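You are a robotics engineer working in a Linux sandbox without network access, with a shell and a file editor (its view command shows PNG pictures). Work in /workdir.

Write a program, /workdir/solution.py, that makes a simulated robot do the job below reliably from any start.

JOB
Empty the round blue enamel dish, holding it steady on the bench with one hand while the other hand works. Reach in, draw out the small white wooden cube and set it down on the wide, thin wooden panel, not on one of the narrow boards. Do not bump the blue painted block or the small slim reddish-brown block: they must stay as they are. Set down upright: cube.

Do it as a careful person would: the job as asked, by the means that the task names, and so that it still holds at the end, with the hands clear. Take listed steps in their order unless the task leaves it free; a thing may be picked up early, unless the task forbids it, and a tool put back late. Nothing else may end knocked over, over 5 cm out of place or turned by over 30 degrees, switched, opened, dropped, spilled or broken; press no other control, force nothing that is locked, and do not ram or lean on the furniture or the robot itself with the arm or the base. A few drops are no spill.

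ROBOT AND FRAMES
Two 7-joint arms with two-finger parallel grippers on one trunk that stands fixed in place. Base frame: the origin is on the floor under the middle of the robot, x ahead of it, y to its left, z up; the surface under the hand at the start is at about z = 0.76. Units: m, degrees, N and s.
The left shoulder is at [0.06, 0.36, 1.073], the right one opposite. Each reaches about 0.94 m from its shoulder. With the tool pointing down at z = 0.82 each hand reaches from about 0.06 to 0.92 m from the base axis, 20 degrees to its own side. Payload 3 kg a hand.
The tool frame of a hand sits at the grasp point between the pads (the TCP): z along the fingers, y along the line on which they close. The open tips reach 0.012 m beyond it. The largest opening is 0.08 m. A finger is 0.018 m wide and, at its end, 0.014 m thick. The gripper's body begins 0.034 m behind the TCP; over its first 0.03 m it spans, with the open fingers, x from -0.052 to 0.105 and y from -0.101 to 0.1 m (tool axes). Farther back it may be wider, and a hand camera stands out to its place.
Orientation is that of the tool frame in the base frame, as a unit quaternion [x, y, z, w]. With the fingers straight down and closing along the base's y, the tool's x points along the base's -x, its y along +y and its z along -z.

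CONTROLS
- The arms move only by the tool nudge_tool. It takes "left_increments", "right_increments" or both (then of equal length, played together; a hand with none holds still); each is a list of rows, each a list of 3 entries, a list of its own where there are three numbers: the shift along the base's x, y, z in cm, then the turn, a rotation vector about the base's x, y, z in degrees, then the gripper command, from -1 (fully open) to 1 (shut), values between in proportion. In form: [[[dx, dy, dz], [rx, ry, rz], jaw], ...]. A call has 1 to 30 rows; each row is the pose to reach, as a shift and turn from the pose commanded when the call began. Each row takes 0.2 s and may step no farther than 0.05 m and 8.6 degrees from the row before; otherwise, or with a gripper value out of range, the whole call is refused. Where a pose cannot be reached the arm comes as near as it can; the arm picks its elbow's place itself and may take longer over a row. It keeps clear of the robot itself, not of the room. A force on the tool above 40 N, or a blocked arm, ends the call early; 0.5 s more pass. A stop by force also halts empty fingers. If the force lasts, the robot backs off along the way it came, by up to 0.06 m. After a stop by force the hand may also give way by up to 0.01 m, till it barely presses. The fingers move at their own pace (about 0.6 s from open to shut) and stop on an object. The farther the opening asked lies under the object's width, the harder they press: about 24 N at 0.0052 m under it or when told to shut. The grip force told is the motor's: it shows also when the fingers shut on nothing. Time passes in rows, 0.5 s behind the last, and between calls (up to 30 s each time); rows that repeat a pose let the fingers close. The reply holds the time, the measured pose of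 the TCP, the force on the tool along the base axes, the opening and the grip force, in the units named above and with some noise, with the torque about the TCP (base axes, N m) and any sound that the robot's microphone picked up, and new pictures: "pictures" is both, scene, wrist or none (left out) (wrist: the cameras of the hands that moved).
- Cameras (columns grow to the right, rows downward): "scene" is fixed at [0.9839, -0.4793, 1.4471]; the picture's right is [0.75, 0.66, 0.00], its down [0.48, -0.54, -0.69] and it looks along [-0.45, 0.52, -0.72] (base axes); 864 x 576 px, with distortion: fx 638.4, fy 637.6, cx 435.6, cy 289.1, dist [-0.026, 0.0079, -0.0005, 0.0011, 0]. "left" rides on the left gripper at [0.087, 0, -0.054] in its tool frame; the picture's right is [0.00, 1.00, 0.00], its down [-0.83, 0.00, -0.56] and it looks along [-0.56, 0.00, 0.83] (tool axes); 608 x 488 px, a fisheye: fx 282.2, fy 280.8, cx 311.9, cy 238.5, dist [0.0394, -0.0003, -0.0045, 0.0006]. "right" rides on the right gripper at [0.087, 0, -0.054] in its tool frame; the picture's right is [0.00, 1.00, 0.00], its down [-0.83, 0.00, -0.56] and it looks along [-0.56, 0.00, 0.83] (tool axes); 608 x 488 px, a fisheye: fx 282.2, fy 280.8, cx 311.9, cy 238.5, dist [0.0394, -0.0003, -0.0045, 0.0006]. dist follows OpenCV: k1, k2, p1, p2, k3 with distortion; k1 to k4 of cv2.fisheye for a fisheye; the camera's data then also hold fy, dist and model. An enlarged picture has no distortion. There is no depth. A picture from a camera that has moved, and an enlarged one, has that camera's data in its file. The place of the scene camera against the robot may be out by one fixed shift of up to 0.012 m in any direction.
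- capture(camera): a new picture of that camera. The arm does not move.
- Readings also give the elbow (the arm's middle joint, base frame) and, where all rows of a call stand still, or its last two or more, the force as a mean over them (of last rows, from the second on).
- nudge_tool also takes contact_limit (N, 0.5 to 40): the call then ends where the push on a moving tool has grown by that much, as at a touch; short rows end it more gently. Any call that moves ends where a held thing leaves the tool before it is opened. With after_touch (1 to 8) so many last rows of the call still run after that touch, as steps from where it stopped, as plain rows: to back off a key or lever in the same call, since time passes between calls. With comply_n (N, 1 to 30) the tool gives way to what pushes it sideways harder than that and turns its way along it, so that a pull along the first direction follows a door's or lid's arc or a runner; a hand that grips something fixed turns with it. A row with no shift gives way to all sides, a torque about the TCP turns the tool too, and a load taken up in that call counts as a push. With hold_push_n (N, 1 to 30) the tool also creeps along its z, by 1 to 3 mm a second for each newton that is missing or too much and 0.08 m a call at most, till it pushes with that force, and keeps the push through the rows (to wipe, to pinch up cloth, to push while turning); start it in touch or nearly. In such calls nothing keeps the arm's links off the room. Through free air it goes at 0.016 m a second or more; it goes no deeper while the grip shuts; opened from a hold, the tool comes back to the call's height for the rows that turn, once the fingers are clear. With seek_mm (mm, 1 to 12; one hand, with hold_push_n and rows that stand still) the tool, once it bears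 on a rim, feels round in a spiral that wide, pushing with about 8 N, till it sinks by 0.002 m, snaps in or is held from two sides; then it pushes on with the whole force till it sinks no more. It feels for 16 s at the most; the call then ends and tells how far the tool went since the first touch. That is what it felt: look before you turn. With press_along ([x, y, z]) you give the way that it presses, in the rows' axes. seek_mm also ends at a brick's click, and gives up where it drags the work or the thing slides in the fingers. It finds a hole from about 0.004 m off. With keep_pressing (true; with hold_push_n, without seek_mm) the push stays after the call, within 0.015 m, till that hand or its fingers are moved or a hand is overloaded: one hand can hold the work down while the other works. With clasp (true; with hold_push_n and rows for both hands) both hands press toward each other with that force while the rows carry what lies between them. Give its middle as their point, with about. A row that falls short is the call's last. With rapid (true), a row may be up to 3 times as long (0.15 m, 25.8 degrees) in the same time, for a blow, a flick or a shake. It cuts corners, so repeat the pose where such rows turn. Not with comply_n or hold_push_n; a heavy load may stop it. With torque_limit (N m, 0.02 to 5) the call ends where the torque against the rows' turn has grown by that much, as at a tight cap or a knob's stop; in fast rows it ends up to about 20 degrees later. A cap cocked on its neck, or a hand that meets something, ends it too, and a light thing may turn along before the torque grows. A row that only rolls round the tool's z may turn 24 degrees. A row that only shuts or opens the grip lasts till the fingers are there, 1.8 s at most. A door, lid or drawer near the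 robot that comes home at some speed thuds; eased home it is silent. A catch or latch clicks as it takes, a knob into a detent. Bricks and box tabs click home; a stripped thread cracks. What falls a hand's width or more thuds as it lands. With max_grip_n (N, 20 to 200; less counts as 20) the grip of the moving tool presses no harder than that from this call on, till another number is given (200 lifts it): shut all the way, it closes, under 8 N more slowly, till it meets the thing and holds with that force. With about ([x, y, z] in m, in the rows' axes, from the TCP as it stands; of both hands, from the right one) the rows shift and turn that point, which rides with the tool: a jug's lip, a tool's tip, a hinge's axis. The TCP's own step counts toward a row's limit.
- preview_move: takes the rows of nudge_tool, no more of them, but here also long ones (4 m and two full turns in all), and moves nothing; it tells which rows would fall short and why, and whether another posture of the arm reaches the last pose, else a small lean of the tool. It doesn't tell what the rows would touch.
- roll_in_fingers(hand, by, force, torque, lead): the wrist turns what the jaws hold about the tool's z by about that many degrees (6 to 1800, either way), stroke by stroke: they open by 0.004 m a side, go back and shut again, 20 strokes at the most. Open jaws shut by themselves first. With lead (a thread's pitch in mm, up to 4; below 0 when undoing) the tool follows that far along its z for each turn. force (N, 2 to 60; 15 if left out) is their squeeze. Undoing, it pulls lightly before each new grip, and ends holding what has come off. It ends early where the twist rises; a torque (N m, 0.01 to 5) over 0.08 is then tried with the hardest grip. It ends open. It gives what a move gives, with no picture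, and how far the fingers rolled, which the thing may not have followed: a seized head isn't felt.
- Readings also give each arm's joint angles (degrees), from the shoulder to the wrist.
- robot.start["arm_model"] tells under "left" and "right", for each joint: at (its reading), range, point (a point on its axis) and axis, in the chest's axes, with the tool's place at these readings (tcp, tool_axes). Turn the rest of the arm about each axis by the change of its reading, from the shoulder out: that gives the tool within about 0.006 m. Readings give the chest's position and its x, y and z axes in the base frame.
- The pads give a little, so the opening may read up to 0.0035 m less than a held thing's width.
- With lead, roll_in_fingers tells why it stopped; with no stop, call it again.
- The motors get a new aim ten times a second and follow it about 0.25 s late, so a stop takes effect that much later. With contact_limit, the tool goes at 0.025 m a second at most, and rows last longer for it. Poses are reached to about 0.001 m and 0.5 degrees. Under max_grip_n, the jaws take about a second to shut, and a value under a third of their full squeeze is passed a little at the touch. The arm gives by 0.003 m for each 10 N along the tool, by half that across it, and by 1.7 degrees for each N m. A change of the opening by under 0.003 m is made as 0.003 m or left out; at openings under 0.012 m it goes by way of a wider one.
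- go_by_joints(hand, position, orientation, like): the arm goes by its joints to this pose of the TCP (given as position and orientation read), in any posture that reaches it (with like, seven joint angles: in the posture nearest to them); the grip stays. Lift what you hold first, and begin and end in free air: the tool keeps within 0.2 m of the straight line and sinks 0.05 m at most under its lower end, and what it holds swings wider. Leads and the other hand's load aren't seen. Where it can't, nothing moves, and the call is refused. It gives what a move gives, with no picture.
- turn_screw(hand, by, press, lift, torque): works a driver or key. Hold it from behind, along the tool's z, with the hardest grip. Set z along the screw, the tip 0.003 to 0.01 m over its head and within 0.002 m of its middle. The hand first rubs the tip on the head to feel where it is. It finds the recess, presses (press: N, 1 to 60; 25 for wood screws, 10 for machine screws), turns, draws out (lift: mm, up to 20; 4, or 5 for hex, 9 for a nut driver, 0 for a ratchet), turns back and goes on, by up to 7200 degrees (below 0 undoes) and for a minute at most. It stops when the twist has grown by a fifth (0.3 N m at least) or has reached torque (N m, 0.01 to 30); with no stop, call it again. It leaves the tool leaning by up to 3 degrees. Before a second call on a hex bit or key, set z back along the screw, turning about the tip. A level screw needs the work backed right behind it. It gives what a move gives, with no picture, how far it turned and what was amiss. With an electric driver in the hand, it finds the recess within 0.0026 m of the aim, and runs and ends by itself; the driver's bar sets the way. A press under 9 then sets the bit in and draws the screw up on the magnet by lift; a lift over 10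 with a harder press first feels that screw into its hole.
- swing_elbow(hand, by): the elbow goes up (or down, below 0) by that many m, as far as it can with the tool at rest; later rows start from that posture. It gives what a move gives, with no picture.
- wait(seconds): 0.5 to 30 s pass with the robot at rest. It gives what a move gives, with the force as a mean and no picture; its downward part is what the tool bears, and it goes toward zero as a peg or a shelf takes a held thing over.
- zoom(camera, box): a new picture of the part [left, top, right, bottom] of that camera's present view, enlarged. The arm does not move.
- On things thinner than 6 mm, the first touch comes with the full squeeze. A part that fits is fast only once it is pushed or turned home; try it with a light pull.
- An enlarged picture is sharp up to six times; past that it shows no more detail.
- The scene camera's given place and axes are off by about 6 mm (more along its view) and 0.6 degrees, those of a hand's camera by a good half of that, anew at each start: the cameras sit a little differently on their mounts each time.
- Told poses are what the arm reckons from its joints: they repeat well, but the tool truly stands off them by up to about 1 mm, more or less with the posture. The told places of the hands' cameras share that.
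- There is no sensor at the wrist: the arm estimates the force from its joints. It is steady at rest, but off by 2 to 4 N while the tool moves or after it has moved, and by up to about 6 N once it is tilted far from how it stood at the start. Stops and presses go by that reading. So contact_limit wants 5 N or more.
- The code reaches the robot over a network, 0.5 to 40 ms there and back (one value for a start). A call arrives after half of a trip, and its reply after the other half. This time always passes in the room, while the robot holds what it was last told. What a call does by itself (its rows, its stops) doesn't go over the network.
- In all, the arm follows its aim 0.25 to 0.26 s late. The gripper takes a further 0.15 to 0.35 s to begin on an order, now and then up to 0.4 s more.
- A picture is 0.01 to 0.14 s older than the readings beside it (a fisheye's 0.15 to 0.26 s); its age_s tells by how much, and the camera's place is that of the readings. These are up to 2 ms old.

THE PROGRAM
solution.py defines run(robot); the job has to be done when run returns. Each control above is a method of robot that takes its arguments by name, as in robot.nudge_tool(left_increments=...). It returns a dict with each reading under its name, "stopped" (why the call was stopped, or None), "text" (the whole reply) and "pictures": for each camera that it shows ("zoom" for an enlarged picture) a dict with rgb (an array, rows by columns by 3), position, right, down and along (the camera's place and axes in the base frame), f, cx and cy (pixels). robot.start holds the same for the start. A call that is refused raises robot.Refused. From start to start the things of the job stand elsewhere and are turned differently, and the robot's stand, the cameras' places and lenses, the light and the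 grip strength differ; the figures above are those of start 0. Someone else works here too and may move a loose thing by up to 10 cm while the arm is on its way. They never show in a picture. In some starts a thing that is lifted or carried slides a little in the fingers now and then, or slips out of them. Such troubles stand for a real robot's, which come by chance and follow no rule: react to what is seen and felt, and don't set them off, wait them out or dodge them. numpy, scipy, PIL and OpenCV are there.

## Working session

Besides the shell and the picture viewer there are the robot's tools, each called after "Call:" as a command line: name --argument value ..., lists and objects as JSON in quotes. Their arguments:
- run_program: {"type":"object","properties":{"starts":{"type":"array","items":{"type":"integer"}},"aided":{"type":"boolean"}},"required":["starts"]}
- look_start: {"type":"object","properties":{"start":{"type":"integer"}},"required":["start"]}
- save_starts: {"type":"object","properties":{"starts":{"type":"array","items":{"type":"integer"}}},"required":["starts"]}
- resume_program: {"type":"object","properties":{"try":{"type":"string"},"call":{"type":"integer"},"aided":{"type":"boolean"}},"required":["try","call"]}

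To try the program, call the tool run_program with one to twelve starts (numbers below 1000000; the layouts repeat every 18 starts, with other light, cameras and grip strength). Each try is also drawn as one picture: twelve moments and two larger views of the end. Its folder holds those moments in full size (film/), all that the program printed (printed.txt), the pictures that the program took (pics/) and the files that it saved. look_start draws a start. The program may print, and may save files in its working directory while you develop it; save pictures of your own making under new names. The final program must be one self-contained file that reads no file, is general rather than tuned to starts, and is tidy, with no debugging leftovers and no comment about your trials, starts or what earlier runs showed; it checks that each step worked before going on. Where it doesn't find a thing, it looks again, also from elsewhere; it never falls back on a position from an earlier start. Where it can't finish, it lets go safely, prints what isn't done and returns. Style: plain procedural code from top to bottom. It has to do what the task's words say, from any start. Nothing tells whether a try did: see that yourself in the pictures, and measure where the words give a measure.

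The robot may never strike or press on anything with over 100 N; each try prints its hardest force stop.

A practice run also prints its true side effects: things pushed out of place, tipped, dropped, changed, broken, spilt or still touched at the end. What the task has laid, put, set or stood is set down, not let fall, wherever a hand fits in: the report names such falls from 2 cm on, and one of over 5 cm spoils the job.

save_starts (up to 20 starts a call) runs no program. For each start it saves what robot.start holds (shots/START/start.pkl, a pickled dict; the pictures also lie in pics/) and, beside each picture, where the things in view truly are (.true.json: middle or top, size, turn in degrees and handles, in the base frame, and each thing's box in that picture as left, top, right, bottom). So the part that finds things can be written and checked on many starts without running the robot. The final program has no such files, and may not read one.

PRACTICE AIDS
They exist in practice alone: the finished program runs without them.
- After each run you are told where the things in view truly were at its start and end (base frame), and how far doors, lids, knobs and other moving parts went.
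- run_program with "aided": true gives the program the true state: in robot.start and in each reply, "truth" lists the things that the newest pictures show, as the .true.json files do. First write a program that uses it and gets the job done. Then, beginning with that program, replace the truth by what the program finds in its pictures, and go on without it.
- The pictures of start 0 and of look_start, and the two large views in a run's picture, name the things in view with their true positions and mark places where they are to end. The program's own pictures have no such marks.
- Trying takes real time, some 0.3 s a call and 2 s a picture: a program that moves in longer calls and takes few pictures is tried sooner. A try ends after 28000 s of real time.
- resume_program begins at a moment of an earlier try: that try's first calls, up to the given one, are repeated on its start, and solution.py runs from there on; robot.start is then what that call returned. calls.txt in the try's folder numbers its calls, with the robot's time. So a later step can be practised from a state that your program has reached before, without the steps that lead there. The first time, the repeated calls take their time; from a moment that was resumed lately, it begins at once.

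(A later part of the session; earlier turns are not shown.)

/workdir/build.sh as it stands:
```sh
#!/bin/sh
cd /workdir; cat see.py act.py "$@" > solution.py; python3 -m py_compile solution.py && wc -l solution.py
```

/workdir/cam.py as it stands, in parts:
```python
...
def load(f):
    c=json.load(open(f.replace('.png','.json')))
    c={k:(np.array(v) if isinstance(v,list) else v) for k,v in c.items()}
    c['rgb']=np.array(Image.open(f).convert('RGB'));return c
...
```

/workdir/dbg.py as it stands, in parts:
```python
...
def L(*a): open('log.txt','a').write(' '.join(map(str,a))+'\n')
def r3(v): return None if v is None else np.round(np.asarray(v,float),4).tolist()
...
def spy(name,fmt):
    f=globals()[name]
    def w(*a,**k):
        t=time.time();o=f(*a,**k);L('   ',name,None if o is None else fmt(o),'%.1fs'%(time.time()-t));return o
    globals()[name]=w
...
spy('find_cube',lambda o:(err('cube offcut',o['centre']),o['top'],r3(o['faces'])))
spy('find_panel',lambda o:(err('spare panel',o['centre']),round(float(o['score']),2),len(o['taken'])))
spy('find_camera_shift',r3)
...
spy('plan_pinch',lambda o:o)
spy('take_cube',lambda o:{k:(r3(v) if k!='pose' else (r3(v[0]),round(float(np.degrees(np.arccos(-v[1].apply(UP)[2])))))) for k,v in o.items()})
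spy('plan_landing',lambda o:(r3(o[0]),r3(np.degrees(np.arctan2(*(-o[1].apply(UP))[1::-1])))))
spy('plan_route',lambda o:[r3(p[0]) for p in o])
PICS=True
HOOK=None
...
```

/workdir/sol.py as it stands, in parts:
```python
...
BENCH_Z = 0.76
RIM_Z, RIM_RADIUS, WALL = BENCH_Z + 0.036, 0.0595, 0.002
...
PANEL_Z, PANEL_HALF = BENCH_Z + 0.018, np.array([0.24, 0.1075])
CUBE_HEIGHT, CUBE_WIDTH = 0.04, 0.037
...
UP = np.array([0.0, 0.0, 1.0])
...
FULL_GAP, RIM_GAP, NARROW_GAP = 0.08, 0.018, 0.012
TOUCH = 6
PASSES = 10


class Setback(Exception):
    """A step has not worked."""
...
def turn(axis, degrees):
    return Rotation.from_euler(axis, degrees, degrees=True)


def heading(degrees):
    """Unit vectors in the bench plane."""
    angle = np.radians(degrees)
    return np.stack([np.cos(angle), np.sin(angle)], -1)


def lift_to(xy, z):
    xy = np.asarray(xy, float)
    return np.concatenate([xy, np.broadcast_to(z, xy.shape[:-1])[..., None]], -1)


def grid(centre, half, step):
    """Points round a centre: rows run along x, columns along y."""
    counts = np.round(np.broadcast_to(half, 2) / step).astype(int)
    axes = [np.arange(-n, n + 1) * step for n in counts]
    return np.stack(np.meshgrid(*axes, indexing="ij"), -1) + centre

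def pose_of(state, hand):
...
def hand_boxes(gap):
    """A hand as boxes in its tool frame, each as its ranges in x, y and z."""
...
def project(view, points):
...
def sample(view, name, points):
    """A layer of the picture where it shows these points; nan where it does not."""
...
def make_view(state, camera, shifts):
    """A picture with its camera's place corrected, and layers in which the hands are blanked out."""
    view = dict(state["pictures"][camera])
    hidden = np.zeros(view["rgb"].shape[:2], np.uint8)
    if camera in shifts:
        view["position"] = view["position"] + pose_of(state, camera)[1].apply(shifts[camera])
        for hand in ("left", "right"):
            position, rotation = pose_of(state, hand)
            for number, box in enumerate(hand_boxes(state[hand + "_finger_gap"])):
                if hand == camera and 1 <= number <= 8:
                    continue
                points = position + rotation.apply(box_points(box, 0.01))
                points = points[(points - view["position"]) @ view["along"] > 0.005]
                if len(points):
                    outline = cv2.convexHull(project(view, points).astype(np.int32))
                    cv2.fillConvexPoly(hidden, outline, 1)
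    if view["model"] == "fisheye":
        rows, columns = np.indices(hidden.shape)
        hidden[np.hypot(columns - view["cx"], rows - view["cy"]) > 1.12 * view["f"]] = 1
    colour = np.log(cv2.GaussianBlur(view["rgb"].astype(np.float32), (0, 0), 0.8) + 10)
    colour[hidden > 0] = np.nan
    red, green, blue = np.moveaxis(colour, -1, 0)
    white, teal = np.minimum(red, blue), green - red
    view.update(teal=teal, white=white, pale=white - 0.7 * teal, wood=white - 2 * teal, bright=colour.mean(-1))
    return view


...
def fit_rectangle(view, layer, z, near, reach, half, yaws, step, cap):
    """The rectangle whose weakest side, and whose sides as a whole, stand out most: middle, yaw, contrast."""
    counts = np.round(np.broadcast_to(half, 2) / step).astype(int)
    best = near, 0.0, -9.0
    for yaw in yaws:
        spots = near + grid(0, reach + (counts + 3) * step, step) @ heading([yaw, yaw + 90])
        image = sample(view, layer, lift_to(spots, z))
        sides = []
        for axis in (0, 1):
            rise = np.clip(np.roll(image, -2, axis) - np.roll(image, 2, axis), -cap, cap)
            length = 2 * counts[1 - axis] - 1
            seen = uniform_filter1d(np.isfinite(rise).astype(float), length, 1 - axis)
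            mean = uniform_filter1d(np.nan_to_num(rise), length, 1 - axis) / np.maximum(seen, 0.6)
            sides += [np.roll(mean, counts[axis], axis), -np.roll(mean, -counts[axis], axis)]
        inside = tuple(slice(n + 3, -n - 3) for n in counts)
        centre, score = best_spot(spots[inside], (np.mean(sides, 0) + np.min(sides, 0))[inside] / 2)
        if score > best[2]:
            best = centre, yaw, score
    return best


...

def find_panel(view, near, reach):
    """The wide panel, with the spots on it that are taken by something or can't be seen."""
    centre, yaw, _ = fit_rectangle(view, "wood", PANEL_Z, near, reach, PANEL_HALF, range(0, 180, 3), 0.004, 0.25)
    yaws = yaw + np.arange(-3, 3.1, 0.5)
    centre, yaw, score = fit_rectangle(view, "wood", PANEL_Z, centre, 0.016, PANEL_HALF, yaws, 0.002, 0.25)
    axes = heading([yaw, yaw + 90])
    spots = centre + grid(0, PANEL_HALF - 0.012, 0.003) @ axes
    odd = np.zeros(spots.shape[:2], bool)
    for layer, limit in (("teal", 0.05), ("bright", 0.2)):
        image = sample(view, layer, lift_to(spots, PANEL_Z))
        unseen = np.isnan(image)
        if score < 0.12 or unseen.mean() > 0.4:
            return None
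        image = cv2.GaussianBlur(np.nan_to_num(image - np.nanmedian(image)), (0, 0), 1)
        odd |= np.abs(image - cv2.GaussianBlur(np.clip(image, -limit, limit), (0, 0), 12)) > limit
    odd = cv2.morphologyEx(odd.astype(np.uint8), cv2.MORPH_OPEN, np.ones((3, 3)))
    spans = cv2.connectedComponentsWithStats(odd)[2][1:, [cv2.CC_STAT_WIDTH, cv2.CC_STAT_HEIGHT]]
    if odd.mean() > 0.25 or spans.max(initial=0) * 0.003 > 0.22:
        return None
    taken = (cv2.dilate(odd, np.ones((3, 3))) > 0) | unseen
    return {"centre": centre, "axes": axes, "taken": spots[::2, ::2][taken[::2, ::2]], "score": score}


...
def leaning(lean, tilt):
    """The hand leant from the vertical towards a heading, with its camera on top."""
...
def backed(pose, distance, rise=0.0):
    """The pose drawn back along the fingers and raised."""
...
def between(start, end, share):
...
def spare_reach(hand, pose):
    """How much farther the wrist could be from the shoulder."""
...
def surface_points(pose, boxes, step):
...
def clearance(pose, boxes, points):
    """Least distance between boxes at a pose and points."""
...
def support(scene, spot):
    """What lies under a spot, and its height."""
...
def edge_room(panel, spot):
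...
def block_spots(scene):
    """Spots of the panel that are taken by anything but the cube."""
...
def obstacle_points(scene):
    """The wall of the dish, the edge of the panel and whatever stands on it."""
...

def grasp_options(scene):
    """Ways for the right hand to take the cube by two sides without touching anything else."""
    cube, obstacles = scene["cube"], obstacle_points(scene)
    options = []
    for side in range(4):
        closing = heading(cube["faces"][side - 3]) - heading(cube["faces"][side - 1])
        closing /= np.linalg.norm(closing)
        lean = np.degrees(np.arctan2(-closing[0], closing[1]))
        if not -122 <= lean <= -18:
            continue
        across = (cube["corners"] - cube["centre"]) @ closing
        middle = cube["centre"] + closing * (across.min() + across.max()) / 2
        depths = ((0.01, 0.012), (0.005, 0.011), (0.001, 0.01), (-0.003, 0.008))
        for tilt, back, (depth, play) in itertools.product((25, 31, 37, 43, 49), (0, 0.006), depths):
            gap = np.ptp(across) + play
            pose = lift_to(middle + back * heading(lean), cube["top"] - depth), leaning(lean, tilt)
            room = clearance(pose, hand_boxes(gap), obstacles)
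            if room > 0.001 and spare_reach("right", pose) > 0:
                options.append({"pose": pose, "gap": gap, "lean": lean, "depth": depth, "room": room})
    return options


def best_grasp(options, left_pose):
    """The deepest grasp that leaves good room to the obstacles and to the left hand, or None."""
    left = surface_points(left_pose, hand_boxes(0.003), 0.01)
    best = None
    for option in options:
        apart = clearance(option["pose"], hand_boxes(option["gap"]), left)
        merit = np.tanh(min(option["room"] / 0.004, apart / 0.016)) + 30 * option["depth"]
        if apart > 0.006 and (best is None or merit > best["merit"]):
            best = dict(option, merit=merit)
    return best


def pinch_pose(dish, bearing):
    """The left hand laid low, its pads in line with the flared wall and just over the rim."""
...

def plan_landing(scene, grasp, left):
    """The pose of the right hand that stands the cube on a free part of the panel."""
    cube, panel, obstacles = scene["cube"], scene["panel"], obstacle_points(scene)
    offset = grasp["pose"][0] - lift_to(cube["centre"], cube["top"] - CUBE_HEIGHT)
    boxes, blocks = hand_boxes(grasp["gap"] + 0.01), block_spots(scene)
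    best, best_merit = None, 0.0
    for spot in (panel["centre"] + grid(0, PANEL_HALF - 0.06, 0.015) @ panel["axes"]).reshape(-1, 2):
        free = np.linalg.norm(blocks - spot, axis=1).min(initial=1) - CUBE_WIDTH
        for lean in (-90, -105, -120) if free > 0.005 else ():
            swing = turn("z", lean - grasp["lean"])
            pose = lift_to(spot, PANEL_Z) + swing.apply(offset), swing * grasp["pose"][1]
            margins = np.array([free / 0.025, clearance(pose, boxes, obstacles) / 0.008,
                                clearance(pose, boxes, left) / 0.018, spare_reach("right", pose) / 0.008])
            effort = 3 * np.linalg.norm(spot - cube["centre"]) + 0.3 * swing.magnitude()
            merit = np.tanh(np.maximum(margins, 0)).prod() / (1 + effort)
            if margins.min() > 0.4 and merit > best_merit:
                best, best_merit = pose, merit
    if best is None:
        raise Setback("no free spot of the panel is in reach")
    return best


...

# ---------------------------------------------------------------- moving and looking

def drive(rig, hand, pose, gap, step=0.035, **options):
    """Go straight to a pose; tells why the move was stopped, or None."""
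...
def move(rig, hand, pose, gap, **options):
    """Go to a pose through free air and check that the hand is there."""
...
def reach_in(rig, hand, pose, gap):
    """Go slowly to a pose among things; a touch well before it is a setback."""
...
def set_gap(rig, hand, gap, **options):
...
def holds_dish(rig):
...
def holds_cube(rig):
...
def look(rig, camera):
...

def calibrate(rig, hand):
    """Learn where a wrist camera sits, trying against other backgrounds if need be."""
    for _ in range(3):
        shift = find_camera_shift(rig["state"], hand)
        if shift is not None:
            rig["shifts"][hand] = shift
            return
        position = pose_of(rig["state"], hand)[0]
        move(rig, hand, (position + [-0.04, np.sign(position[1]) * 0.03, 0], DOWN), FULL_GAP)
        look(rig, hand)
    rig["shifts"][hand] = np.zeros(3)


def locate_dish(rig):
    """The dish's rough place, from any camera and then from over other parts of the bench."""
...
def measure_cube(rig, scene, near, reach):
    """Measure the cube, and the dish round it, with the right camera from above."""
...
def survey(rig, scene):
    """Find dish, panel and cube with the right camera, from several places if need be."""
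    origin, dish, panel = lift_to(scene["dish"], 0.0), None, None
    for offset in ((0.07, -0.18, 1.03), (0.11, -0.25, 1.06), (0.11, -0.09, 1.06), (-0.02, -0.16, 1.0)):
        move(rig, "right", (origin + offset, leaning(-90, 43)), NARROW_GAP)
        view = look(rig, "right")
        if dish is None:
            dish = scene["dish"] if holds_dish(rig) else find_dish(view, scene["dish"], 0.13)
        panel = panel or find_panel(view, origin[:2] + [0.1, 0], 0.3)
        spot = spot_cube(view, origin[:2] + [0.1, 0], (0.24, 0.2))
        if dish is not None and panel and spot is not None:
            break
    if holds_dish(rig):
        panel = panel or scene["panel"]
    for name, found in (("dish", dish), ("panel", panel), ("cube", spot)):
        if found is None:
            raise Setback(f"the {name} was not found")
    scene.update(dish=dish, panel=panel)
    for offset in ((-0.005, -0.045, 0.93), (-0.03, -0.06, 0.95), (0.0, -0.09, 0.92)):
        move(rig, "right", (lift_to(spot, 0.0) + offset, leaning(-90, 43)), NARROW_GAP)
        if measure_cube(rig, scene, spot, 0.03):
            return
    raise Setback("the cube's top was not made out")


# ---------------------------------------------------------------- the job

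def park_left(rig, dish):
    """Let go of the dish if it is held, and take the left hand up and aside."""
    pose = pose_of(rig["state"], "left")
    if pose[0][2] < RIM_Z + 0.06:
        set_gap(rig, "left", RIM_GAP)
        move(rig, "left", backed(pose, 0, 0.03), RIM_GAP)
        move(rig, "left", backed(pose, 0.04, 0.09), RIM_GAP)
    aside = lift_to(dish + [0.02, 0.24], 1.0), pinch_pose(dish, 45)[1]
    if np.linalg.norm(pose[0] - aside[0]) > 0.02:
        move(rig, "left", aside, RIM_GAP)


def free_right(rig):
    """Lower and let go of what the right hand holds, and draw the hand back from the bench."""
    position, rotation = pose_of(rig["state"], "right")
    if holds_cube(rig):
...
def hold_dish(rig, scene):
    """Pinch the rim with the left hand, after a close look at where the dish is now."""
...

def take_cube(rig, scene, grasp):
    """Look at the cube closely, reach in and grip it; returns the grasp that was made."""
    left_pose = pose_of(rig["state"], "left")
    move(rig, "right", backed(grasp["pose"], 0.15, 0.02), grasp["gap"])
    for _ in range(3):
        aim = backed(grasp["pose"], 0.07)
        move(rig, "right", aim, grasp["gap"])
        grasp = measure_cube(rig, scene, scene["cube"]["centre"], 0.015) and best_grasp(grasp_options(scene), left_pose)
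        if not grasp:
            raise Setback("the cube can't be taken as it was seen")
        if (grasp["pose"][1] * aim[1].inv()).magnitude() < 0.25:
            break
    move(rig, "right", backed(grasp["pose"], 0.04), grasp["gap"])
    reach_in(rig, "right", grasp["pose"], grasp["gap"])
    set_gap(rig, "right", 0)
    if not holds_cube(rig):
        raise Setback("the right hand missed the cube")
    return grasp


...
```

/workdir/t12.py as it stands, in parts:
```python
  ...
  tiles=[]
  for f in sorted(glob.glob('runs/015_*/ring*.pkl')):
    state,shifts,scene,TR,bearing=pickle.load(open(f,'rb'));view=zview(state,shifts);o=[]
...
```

View /workdir/pics/m.png

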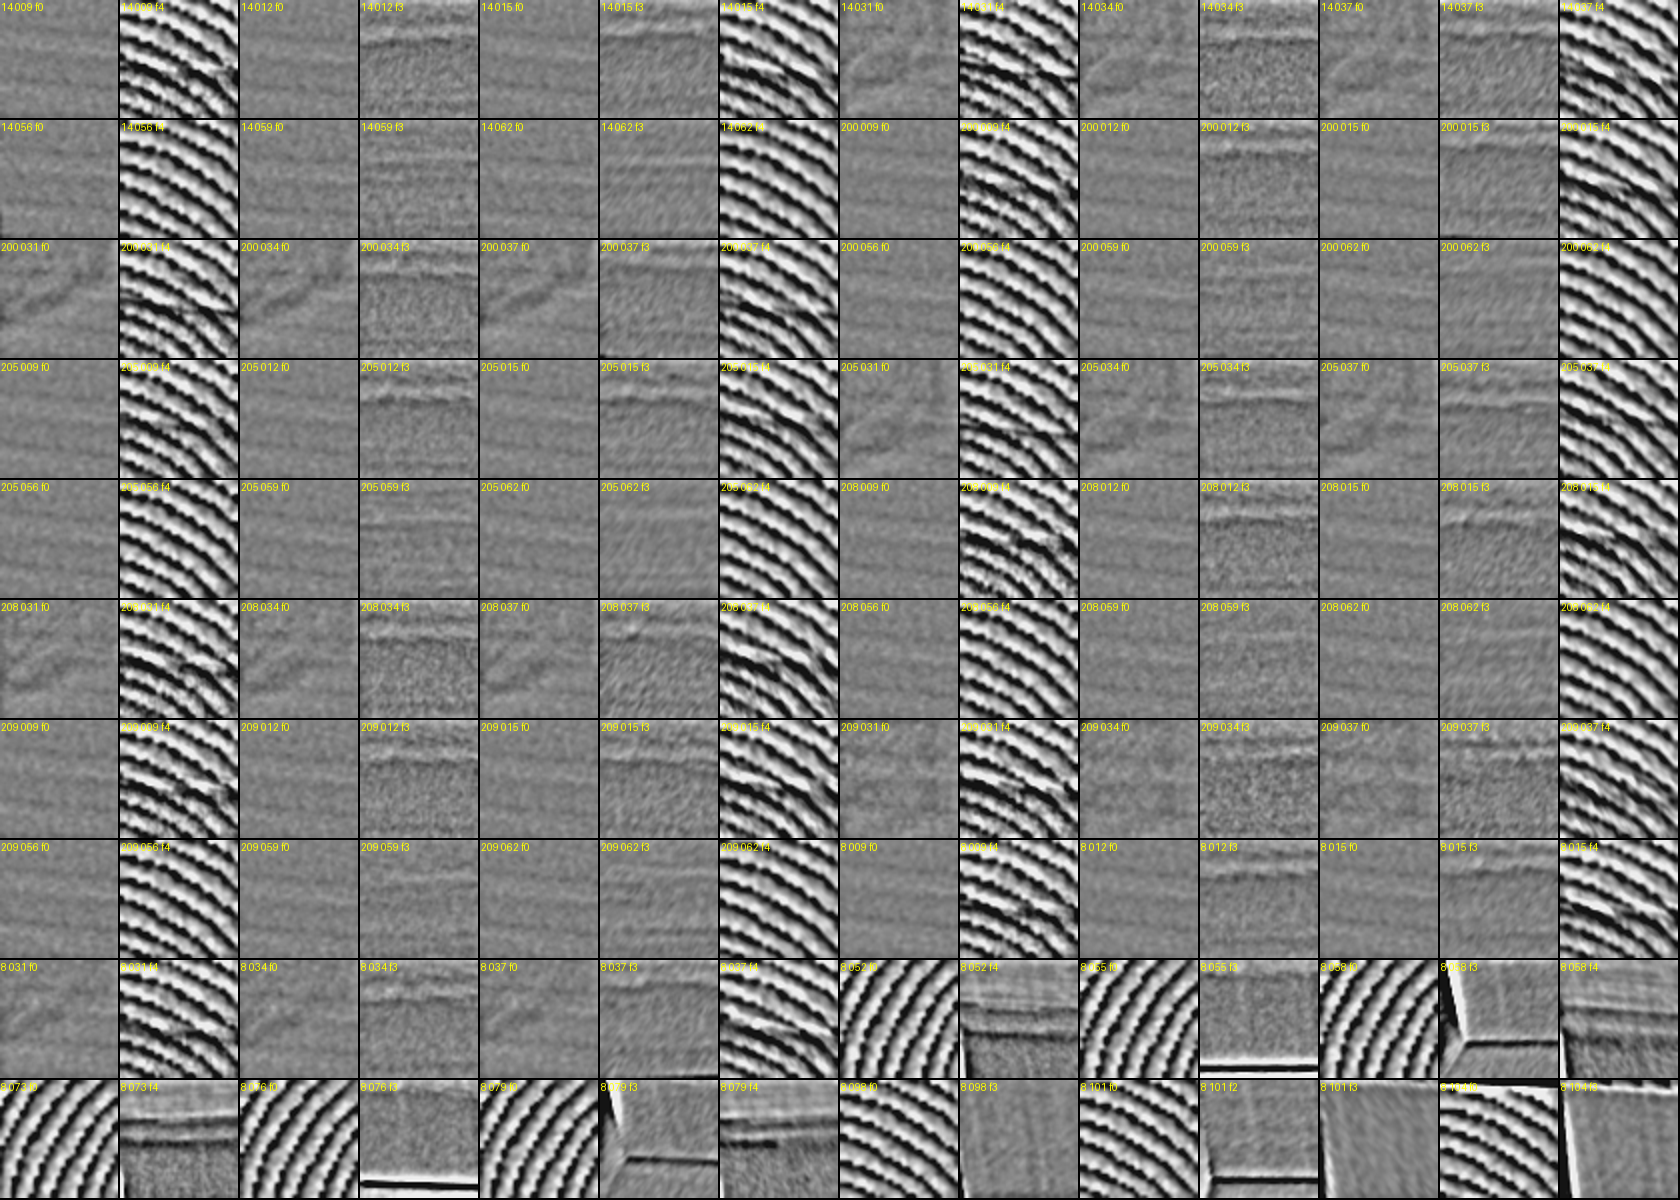

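```bash
cd /workdir && cat t6.py; cat > t13.py <<'E'
import pickle,glob
from sol import *
for run in ('14','8','205','209'):
    f=sorted(glob.glob(f'runs/015_start{run}/ring*.pkl'))[3]
    state,shifts,scene,TR,_=pickle.load(open(f,'rb'))
    for name,lp in [('real',pose_of(state,'left'))]+[(b,pinch_pose(scene['dish'],b)) for b in ((29,37,45,53,61,69) if run=='14' else ())]:
        left=surface_points(lp,hand_boxes(0.003),0.01)
        g=best_grasp(grasp_options(scene),lp)
        if not g: print(run,name,None);continue
        B=hand_boxes(g['gap']-0.012)
        print(run,name,'tilt %.0f depth %.3f'%(np.degrees(np.arccos(-g['pose'][1].apply(UP)[2])),g['depth']),'cube-dish',np.round((scene['cube']['centre']-scene['dish'])*1e3,1),[[round(1e3*clearance((g['pose'][0]+h*UP+b*lift_to(heading(g['lean']),0.),g['pose'][1]),B,left)) for h in (0,.011,.022,.033,.044)] for b in (0,0.005,0.011)])
E
python3 t13.py
```

```text
from sol import *
import time
def mk(dish,off=(0,0),yaw=0,pan=None,top=0.804):
    dish=np.array(dish);c=np.array([(.021,-.019),(.017,.017),(-.017,.014),(-.017,-.025)])[[0,1,2,3]]
    R=heading([yaw,yaw+90]);c=(c-[0.001,-0.002])@R+dish+off
    pc=dish+[.235,0] if pan is None else np.array(pan)
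    taken=np.vstack([grid(pc+[-.005,.139+.01],(.036,.066),.006).reshape(-1,2),grid(pc+[.008,-.142],(.024,.044),.006).reshape(-1,2)])
    return dict(dish=dish,cube=dict(centre=c.mean(0),corners=c,faces=np.array([6.3,95,180,279])+yaw,top=top),panel=dict(centre=pc,axes=heading([90,180]),taken=taken))
def show(sc,route=True):
    t=time.time()
    try:
        b=plan_pinch(sc);lp=pinch_pose(sc['dish'],b);g=best_grasp(grasp_options(sc),lp);t1=time.time()-t
        left=surface_points(lp,hand_boxes(.003),.01)
        o='b %d lean %.0f tilt %.0f depth %.3f room %.4f apart %.3f'%(b,g['lean'],np.degrees(np.arccos(-g['pose'][1].apply(UP)[2])),g['depth'],g['room'],clearance(g['pose'],hand_boxes(g['gap']),left))
        if route:
            la=plan_landing(sc,g,left);ro=plan_route(sc,g,la,left);d=lift_to(sc['dish'],0.)
            ps=[g['pose']]+ro+[la];m=min(clearance(between(a,b_,s),hand_boxes(.04),left) for a,b_ in zip(ps,ps[1:]) for s in np.linspace(0,1,20))
            o+=' land %s lean %.0f route %s minapart %.3f'%(np.round(la[0]-d,3),np.degrees(np.arctan2(*(-la[1].apply(UP))[1::-1])),[np.round(p[0]-d,3).tolist() for p in ro[:2]],m)
        return o+' %.1f %.1fs'%(t1,time.time()-t)
    except Setback as e: return str(e)
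if __name__=='__main__':
    for d in ((.436,.02),(.5,.007),(.6,.06),(.6,-.03)): print(d,show(mk(d)))
    for yaw in range(10,90,15): print(yaw,show(mk((.55,.02),yaw=yaw)))
    for a in range(0,360,45): print('off',a,show(mk((.55,.02),off=0.017*heading(a))))
14 real tilt 49 depth 0.005 cube-dish [-0.1  1.8] [[20, 18, 14, 9, 4], [21, 22, 17, 13, 7], [21, 27, 22, 16, 11]]
14 29 tilt 49 depth 0.010 cube-dish [-0.1  1.8] [[12, 11, 5, 3, 0], [16, 16, 9, 5, 1], [17, 20, 14, 9, 6]]
14 37 tilt 49 depth 0.010 cube-dish [-0.1  1.8] [[15, 17, 11, 6, 2], [15, 21, 15, 10, 6], [17, 24, 19, 15, 9]]
14 45 tilt 49 depth 0.010 cube-dish [-0.1  1.8] [[14, 14, 16, 10, 5], [15, 19, 20, 14, 8], [17, 24, 24, 18, 12]]
14 53 tilt 49 depth 0.010 cube-dish [-0.1  1.8] [[11, 10, 14, 13, 7], [15, 15, 17, 16, 11], [17, 20, 21, 21, 16]]
14 61 tilt 43 depth 0.010 cube-dish [-0.1  1.8] [[6, 8, 11, 14, 12], [10, 11, 14, 19, 16], [12, 16, 17, 24, 20]]
14 69 None
8 real tilt 49 depth 0.010 cube-dish [0.1 1. ] [[15, 14, 11, 8, 2], [15, 19, 15, 10, 5], [17, 25, 20, 14, 10]]
205 real tilt 49 depth 0.010 cube-dish [0.3 0.2] [[15, 14, 9, 6, 0], [16, 18, 13, 9, 4], [17, 23, 18, 12, 9]]
209 real tilt 49 depth 0.010 cube-dish [-0.1  0.2] [[14, 19, 13, 8, 4], [15, 23, 16, 11, 6], [15, 23, 21, 15, 10]]
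```

```bash
cd /workdir && cp see.py keep/see1.py && cp act.py keep/act1.py && python3 - <<'E'
def sub(s,a,b):
    assert s.count(a)==1,(s.count(a),a)
    return s.replace(a,b)
s=open('see.py').read()
s=sub(s,'''TOUCH = 6
PASSES = 10
''','''TIPPING_LEAN, TIPPING_TILTS = -30, (49, -33)
TOUCH = 6
PASSES = 30
''')
s=sub(s,'''    view = dict(state["pictures"][camera])
''','''    picture = state["pictures"][camera]
    view = {"model": None, "dist": np.zeros(5), "fy": picture["f"], **picture}
''')
s=sub(s,'''def find_panel(view, near, reach):''','''def find_rings(view, cube):
    """From the growth rings on an end face of the cube: the line of the grain and the way to the rings' middle."""
    sides = lift_to((cube["corners"] + np.roll(cube["corners"], -1, 0)) / 2, cube["top"] - CUBE_HEIGHT / 2)
    normals = lift_to(heading(cube["faces"]), 0.0)
    faces = [(lift_to(cube["centre"], cube["top"]), UP, normals[0]), *zip(sides, normals, [UP] * 4)]
    spots = grid(0, 0.0145, 0.00025)
    best, best_strength = None, 0.011
    for middle, normal, way in faces:
        to_camera = view["position"] - middle
        if to_camera @ normal < 0.25 * np.linalg.norm(to_camera):
            continue
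        axes = np.array([np.cross(way, normal), way])
        image = sample(view, "bright", middle + spots @ axes)
        ripple = cv2.GaussianBlur(image, (0, 0), 1.2) - cv2.GaussianBlur(image, (0, 0), 6)
        ripple = np.nan_to_num(np.clip(ripple, -0.04, 0.04))[::2, ::2].ravel()
        for inward, radius in itertools.product(heading(np.arange(0, 360, 2)), (0.04, 0.048, 0.06, 0.08)):
            ring = (np.linalg.norm(spots[::2, ::2] - radius * inward, axis=-1) / 0.0005).astype(int).ravel()
            profile = np.bincount(ring, ripple) / np.maximum(np.bincount(ring), 1)
            strength = np.median(np.abs(profile[ring]))
            if strength > best_strength:
                best, best_strength = (normal, inward @ axes), strength
    return best


def find_panel(view, near, reach):''')
s=sub(s,', "score": score}','}')
open('see.py','w').write(s)

s=open('act.py').read()
s=sub(s,s[s.index('def grasp_options'):s.index('def best_grasp')],'''def jaw_lines(cube):
    """The four ways to close on two sides of the cube: the hand's lean, the middle between them, their distance."""
    lines = []
    for side in range(4):
        closing = heading(cube["faces"][side - 3]) - heading(cube["faces"][side - 1])
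        closing /= np.linalg.norm(closing)
        across = (cube["corners"] - cube["centre"]) @ closing
        middle = cube["centre"] + closing * (across.min() + across.max()) / 2
        lines.append((np.degrees(np.arctan2(-closing[0], closing[1])), middle, np.ptp(across)))
    return lines


def grasp_options(scene):
    """Ways for the right hand to take the cube by two sides without touching anything else."""
    cube, obstacles = scene["cube"], obstacle_points(scene)
    depths = ((0.01, 0.012), (0.005, 0.011), (0.001, 0.01), (-0.003, 0.008))
    options = []
    for lean, middle, width in jaw_lines(cube):
        if not -122 <= lean <= -18:
            continue
        for tilt, back, (depth, play) in itertools.product((25, 31, 37, 43, 49), (0, 0.006), depths):
            pose = lift_to(middle + back * heading(lean), cube["top"] - depth), leaning(lean, tilt)
            room = clearance(pose, hand_boxes(width + play), obstacles)
            if room > 0.001 and spare_reach("right", pose) > 0:
                options.append({"pose": pose, "gap": width + play, "lean": lean, "depth": depth, "room": room})
    return options


''')
s=sub(s,s[s.index('def plan_landing'):s.index('# ---------------------------------------------------------------- moving')],'''def is_upright(scene):
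    return scene["cube_up"][2] > 0.5


def tipping_spot(scene):
    """The spot of the bench where a lying cube is stood up: beside the panel, on the right hand's side of the dish."""
    centre, axes = scene["panel"]["centre"], scene["panel"]["axes"]
    along, across = axes @ (scene["dish"] - centre)
    return centre + [along - 0.15 * np.sign(axes[0, 1]), np.sign(across) * (PANEL_HALF[1] + 0.07)] @ axes


def plan_tipping(scene):
    """Grasp and landing that tip the cube over one edge towards upright, or None if it does not lie ready for that."""
    cube, up, obstacles = scene["cube"], scene["cube_up"], obstacle_points(scene)
    if is_upright(scene) or np.linalg.norm(cube["centre"] - tipping_spot(scene)) > 0.04:
        return None
    for (lean, middle, width), tilts in itertools.product(jaw_lines(cube), (TIPPING_TILTS, TIPPING_TILTS[::-1])):
        rising_side = np.sign(tilts[0]) * heading(lean)
        if abs(lean - TIPPING_LEAN) < 20 and (up[:2] @ rising_side > 0.7 or up[2] < -0.7):
            position, gap = lift_to(middle + 0.007 * rising_side, cube["top"] - 0.01), width + 0.02
            poses = [(position, leaning(lean, tilt)) for tilt in tilts]
            if all(clearance(pose, hand_boxes(gap), obstacles) > 0.005 and spare_reach("right", pose) > 0
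                   for pose in poses):
                return {"pose": poses[0], "gap": gap, "landing": poses[1]}
    return None


def plan_landing(scene, grasp, left):
    """The right hand's pose that stands the cube on a free part of the panel, or lays it ready for tipping."""
    cube, panel, obstacles = scene["cube"], scene["panel"], obstacle_points(scene)
    if is_upright(scene):
        spots = lift_to(panel["centre"] + grid(0, PANEL_HALF - 0.06, 0.015) @ panel["axes"], PANEL_Z).reshape(-1, 3)
        leans = (-90, -105, -120)
    else:
        spots = [lift_to(tipping_spot(scene), BENCH_Z)]
        crosswise = abs(scene["cube_up"][:2] @ heading(grasp["lean"] + 90)) > 0.7
        leans = (TIPPING_LEAN - 90 if crosswise else TIPPING_LEAN,)
    offset = grasp["pose"][0] - lift_to(cube["centre"], cube["top"] - CUBE_HEIGHT)
    boxes, blocks = hand_boxes(grasp["gap"] + 0.01), block_spots(scene)
    best, best_merit = None, 0.0
    for spot in spots:
        free = np.linalg.norm(blocks - spot[:2], axis=1).min(initial=1) - CUBE_WIDTH
        for lean in leans if free > 0.005 else ():
            swing = turn("z", lean - grasp["lean"])
            pose = spot + swing.apply(offset), swing * grasp["pose"][1]
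            margins = np.array([free / 0.025, clearance(pose, boxes, obstacles) / 0.008,
                                clearance(pose, boxes, left) / 0.018, spare_reach("right", pose) / 0.008])
            effort = 3 * np.linalg.norm(spot[:2] - cube["centre"]) + 0.3 * swing.magnitude()
            merit = np.tanh(np.maximum(margins, 0)).prod() / (1 + effort)
            if margins.min() > 0.4 and merit > best_merit:
                best, best_merit = pose, merit
    if best is None:
        raise Setback("no free spot for the cube is in reach")
    return best


def plan_route(scene, grasp, landing, left):
    """Poses that take the cube as straight up as can be, round the left hand and low to above its landing."""
    cube, obstacles, boxes = scene["cube"], obstacle_points(scene), hand_boxes(grasp["gap"] - 0.012)
    start, rotation = grasp["pose"]
    foot = lift_to(cube["centre"], cube["top"] - CUBE_HEIGHT)
    cube_box = [[(-CUBE_WIDTH / 2, CUBE_WIDTH / 2)] * 2 + [(0, CUBE_HEIGHT)]]
    away = lift_to(heading(grasp["lean"]), 0.0)

    def risk(first, second):
        total = np.linalg.norm(second[0] - first[0]) + (second[1] * first[1].inv()).magnitude() / 10
        for share in np.linspace(0, 1, 9)[1:]:
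            pose = between(first, second, share)
            swing = pose[1] * rotation.inv()
            carried = pose[0] + swing.apply(foot - start), swing * turn("z", grasp["lean"])
            margins = np.array([clearance(pose, boxes, left) / 0.007, clearance(pose, boxes, obstacles) / 0.003,
                                clearance(carried, cube_box, obstacles) / 0.002])
            total += np.exp(-margins).sum() + 5 * (margins == 0).sum() + 100 * (margins[0] < 0.7)
        return total

    heights = [RIM_Z + 0.012, RIM_Z + 0.026] + [PANEL_Z + 0.012] * (support(scene, cube["centre"])[0] == "bench")
    routes = []
    for height, back, twist, detour in itertools.product(heights, (0, 0.011, 0.022), (0, -15), (0, 0.04, 0.08)):
        lifted = start + back * away + (height - foot[2]) * UP, turn("z", twist) * rotation
        above = lift_to(landing[0][:2], lifted[0][2]), landing[1]
        via = lifted[0] + 0.25 * (above[0] - lifted[0]) + detour * away, lifted[1]
        poses = [grasp["pose"], lifted, via, above]
        routes.append((sum(map(risk, poses, poses[1:])) + 40 * (height - PANEL_Z) + 80 * back, poses[1:]))
    cost, route = min(routes, key=lambda entry: entry[0])
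    if cost > 100:
        raise Setback("there is no way past the left hand")
    return route


''')
s=sub(s,'''def calibrate(rig, hand):''','''def look_closer(rig, camera, point):
    """An enlarged view round a point."""
    centre = project(look(rig, camera), point)
    box = np.concatenate([centre - 50, centre + 50]).astype(int).tolist()
    picture = rig["robot"].zoom(camera=camera, box=box)["pictures"]["zoom"]
    return make_view(dict(rig["state"], pictures={camera: picture}), camera, rig["shifts"])


def calibrate(rig, hand):''')
s=sub(s,'''(0.24, 0.2))''','''(0.24, 0.26))''')
s=sub(s,'''    raise Setback("the cube's top was not made out")
''','''    raise Setback("the cube's top was not made out")


def sense_cube_up(rig, scene):
    """Which way the cube's own top faces, by its rings now and at first sight; tells whether they could be read."""
    cube = scene["cube"]
    middle = lift_to(cube["centre"], cube["top"] - CUBE_HEIGHT / 2)
    for offset in ((-0.03, -0.19, 0.1), (-0.16, -0.09, 0.1), (-0.11, -0.16, 0.1)):
        move(rig, "right", (middle + offset, leaning(-90, 43)), NARROW_GAP)
        rings = find_rings(look_closer(rig, "right", middle), cube)
        if rings:
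            break
    first = scene.setdefault("first_rings", rings)
    scene["cube_up"] = UP
    if rings and first:
        ways = np.vstack([UP, -UP, lift_to(heading(cube["faces"]), 0.0)])
        misfit = np.abs(np.abs(ways @ rings[0]) - abs(first[0] @ UP)) + np.abs(ways @ rings[1] - first[1] @ UP)
        scene["cube_up"] = ways[misfit.argmin()]
    return bool(rings and first)
''')
s=s[:s.index('def take_cube')]+'''def grip_cube(rig, grasp):
    move(rig, "right", backed(grasp["pose"], 0.04), grasp["gap"])
    reach_in(rig, "right", grasp["pose"], grasp["gap"])
    set_gap(rig, "right", 0)
    if not holds_cube(rig):
        raise Setback("the right hand missed the cube")


def carry_cube(rig, route, landing, gap):
    """Carry the cube along a route, lower it till it stands and open the fingers."""
    for pose in route:
        move(rig, "right", pose, 0, step=0.025)
        if not holds_cube(rig):
            raise Setback("the cube has left the fingers")
    heights = [landing[0][2]]
    for _ in range(4):
        touched = drive(rig, "right", backed(landing, 0, -0.012), 0, contact_limit=TOUCH)
        height = rig["state"]["right_position"][2]
        if not holds_cube(rig):
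            raise Setback("the cube has left the fingers")
        if touched and np.abs(np.array(heights) - height).min() < 0.004:
            set_gap(rig, "right", gap + 0.008)
            return
        heights.append(height)
    raise Setback("nothing was felt under the cube")


def shift_cube(rig, scene, grasp):
    """Look at the cube closely, take it and set it down at its next place."""
    left_pose = pose_of(rig["state"], "left")
    move(rig, "right", backed(grasp["pose"], 0.15, 0.02), grasp["gap"])
    for _ in range(3):
        aim = backed(grasp["pose"], 0.07)
        move(rig, "right", aim, grasp["gap"])
        grasp = measure_cube(rig, scene, scene["cube"]["centre"], 0.015) and best_grasp(grasp_options(scene), left_pose)
        if not grasp:
            raise Setback("the cube can't be taken as it was seen")
        if (grasp["pose"][1] * aim[1].inv()).magnitude() < 0.25:
            break
    left = surface_points(left_pose, hand_boxes(0.003), 0.01)
    landing = plan_landing(scene, grasp, left)
    route = plan_route(scene, grasp, landing, left)
    grip_cube(rig, grasp)
    carry_cube(rig, route, landing, grasp["gap"])


def tip_cube(rig, scene, tipping):
    """Lift the lying cube a little, turn it about the line on which the fingers close and set it down again."""
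    ends = tipping["pose"], tipping["landing"]
    left = surface_points(pose_of(rig["state"], "left"), hand_boxes(0.003), 0.01)
    if min(clearance(backed(pose, back, 0.02), hand_boxes(tipping["gap"]), left)
           for pose in ends for back in (0, 0.06, 0.12)) < 0.01:
        park_left(rig, scene["dish"])
    move(rig, "right", backed(tipping["pose"], 0.04, 0.08), tipping["gap"])
    grip_cube(rig, tipping)
    carry_cube(rig, [backed(pose, 0, 0.022) for pose in ends], tipping["landing"], tipping["gap"])


def do_job(rig, scene):
    """Each pass looks at the bench anew and takes the next step; tells whether the cube was seen to end upright."""
    for hand in ("left", "right"):
        calibrate(rig, hand)
    scene["dish"] = locate_dish(rig)
    set_down = False
    for _ in range(PASSES):
        try:
            if not holds_dish(rig):
                park_left(rig, scene["dish"])
            survey(rig, scene)
            rings_read = sense_cube_up(rig, scene)
            spot, tipping = scene["cube"]["centre"], plan_tipping(scene)
            grasp = best_grasp(grasp_options(scene), pose_of(rig["state"], "left"))
            if is_upright(scene) and edge_room(scene["panel"], spot) > 0.035 and (set_down or not grasp):
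                return rings_read
            if support(scene, spot)[0] == "dish" and not (holds_dish(rig) and grasp):
                hold_dish(rig, scene)
            elif tipping:
                tip_cube(rig, scene, tipping)
            elif grasp:
                set_down = False
                shift_cube(rig, scene, grasp)
                set_down = True
            else:
                park_left(rig, scene["dish"])
                raise Setback("there is no room to take the cube")
        except Setback as setback:
            print("Trying again:", setback)
        free_right(rig)
    raise Setback("too many steps have failed")


def run(robot):
    rig, scene = {"robot": robot, "state": robot.start, "shifts": {}}, {}
    try:
        if do_job(rig, scene):
            print("The dish is empty and the cube stands upright on the panel.")
        else:
            print("The dish is empty and the cube is on the panel; whether it is upright could not be seen.")
    except (Setback, robot.Refused) as trouble:
        print("Not done: the cube has not been stood upright on the panel;", trouble)
    for park in (park_right, park_left) if "dish" in scene else ():
        try:
            park(rig, scene["dish"])
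        except (Setback, robot.Refused) as trouble:
            print("Not done: a hand is not clear;", trouble)
'''
open('act.py','w').write(s)

s=open('dbg.py').read()
s=sub(s,"round(float(o['score']),2),","")
s=sub(s,s[s.index("spy('take_cube'"):s.index("spy('plan_landing'")],'''_grip=grip_cube
def grip_cube(rig,o):
    z=-o['pose'][1].apply(UP)
    L('    GRASP tilt %.0f toward %.0f'%(np.degrees(np.arccos(z[2])),np.degrees(np.arctan2(z[1],z[0]))),'TIP' if 'landing' in o else 'depth %.3f room %.4f'%(o['depth'],o['room']))
    _grip(rig,o)
_sense=sense_cube_up
def sense_cube_up(rig,scene):
    o=_sense(rig,scene);t=TR['cube offcut'] if TR else {'tilt':None,'centre':[0,0]}
    L('    UP',o,np.round(scene['cube_up'],1).tolist(),'true tilt',t['tilt'],'at',np.round((np.array(t['centre'][:2])-scene['dish'])*1e3).tolist());return o
spy('find_rings',lambda o:(np.round(o[0],1).tolist(),np.round(o[1],2).tolist()))
''')
s=sub(s,"spy('plan_route',lambda o:[r3(p[0]) for p in o])","spy('plan_route',lambda o:[r3(p[0]) for p in o])")
s=sub(s,"PICS=True","PICS=False")
open('dbg.py','w').write(s)
E
./build.sh && cp solution.py sol.py && cat > t14.py <<'E'
import glob,pickle,time,re,sol
from sol import *
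src=open('sol.py').read()
f=src[src.index('def find_rings'):src.index('def find_panel')].replace('best, best_strength = None, 0.011','best, best_strength = None, 0.0').replace('return best','return best,best_strength')
exec(f.replace('find_rings','fr'))
for f in sorted(glob.glob('runs/015_*/ring*.pkl')):
    state,shifts,scene,TR,bearing=pickle.load(open(f,'rb'));t=time.time()
    (n,p),s=fr(make_view(state,'right',shifts),scene['cube'])
    print('%s/%d %.3f n%.0f %.2f'%(f.split('start')[1].split('/')[0],bearing,s,n[2],p[2]),end=' | ')
print(time.time()-t)
# lying cube: are the plain sides rejected when the ringed top is left out?
f=src[src.index('def find_rings'):src.index('def find_panel')].replace('best, best_strength = None, 0.011','best, best_strength = None, 0.0').replace('return best','return best,best_strength').replace('in faces:','in faces[1:]:')
exec(f.replace('find_rings','fr'))
for f in sorted(glob.glob('runs/015_start8/ring*.pkl'))[6:]:
    state,shifts,scene,TR,bearing=pickle.load(open(f,'rb'))
    print('%.4f'%fr(make_view(state,'right',shifts),scene['cube'])[1],end=' ')
E
python3 t14.py
```

```text
810 solution.py
14/-100 0.027 n0 -0.87 | 14/-160 0.004 n0 1.00 | 14/-130 0.025 n0 -0.87 | 14/-100 0.026 n0 -0.87 | 14/-160 0.004 n0 1.00 | 14/-130 0.027 n0 -0.87 | 14/-100 0.029 n0 -0.88 | 14/-160 0.003 n0 1.00 | 14/-130 0.029 n0 -0.88 | 200/-100 0.028 n0 -0.87 | 200/-160 0.004 n0 1.00 | 200/-130 0.027 n0 -0.87 | 200/-100 0.026 n0 -0.87 | 200/-160 0.004 n0 -1.00 | 200/-130 0.027 n0 -0.87 | 200/-100 0.029 n0 -0.87 | 200/-160 0.003 n0 1.00 | 200/-130 0.030 n0 -0.85 | 205/-100 0.028 n0 -0.85 | 205/-160 0.004 n0 1.00 | 205/-130 0.027 n0 -0.85 | 205/-100 0.027 n0 -0.85 | 205/-160 0.004 n0 1.00 | 205/-130 0.029 n0 -0.83 | 205/-100 0.030 n0 -0.87 | 205/-160 0.003 n0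 1.00 | 205/-130 0.031 n0 -0.85 | 208/-100 0.028 n0 -0.85 | 208/-160 0.004 n0 0.99 | 208/-130 0.027 n0 -0.83 | 208/-100 0.027 n0 -0.85 | 208/-160 0.004 n0 1.00 | 208/-130 0.027 n0 -0.85 | 208/-100 0.031 n0 -0.87 | 208/-160 0.003 n0 -1.00 | 208/-130 0.030 n0 -0.85 | 209/-100 0.027 n0 -0.87 | 209/-160 0.004 n0 1.00 | 209/-130 0.026 n0 -0.85 | 209/-100 0.026 n0 -0.87 | 209/-160 0.004 n0 -1.00 | 209/-130 0.025 n0 -0.87 | 209/-100 0.030 n0 -0.87 | 209/-160 0.003 n0 1.00 | 209/-130 0.030 n0 -0.88 | 8/-100 0.026 n0 -0.88 | 8/-160 0.004 n0 1.00 | 8/-130 0.027 n0 -0.88 | 8/-100 0.026 n0 -0.88 | 8/-160 0.004 n0 1.00 | 8/-130 0.026 n0 -0.88 | 8/-100 0.028 n1 0.00 | 8/-160 0.028 n1 0.00 | 8/-130 0.029 n1 0.00 | 8/-100 0.028 n1 0.00 | 8/-160 0.028 n1 0.00 | 8/-130 0.028 n1 0.00 | 8/-100 0.028 n1 0.00 | 8/-160 0.029 n1 0.00 | 8/-130 0.026 n1 0.00 | 0.20868134498596191
0.0090 0.0054 0.0092 0.0098 0.0046 0.0111 0.0023 0.0034 0.0034 
```

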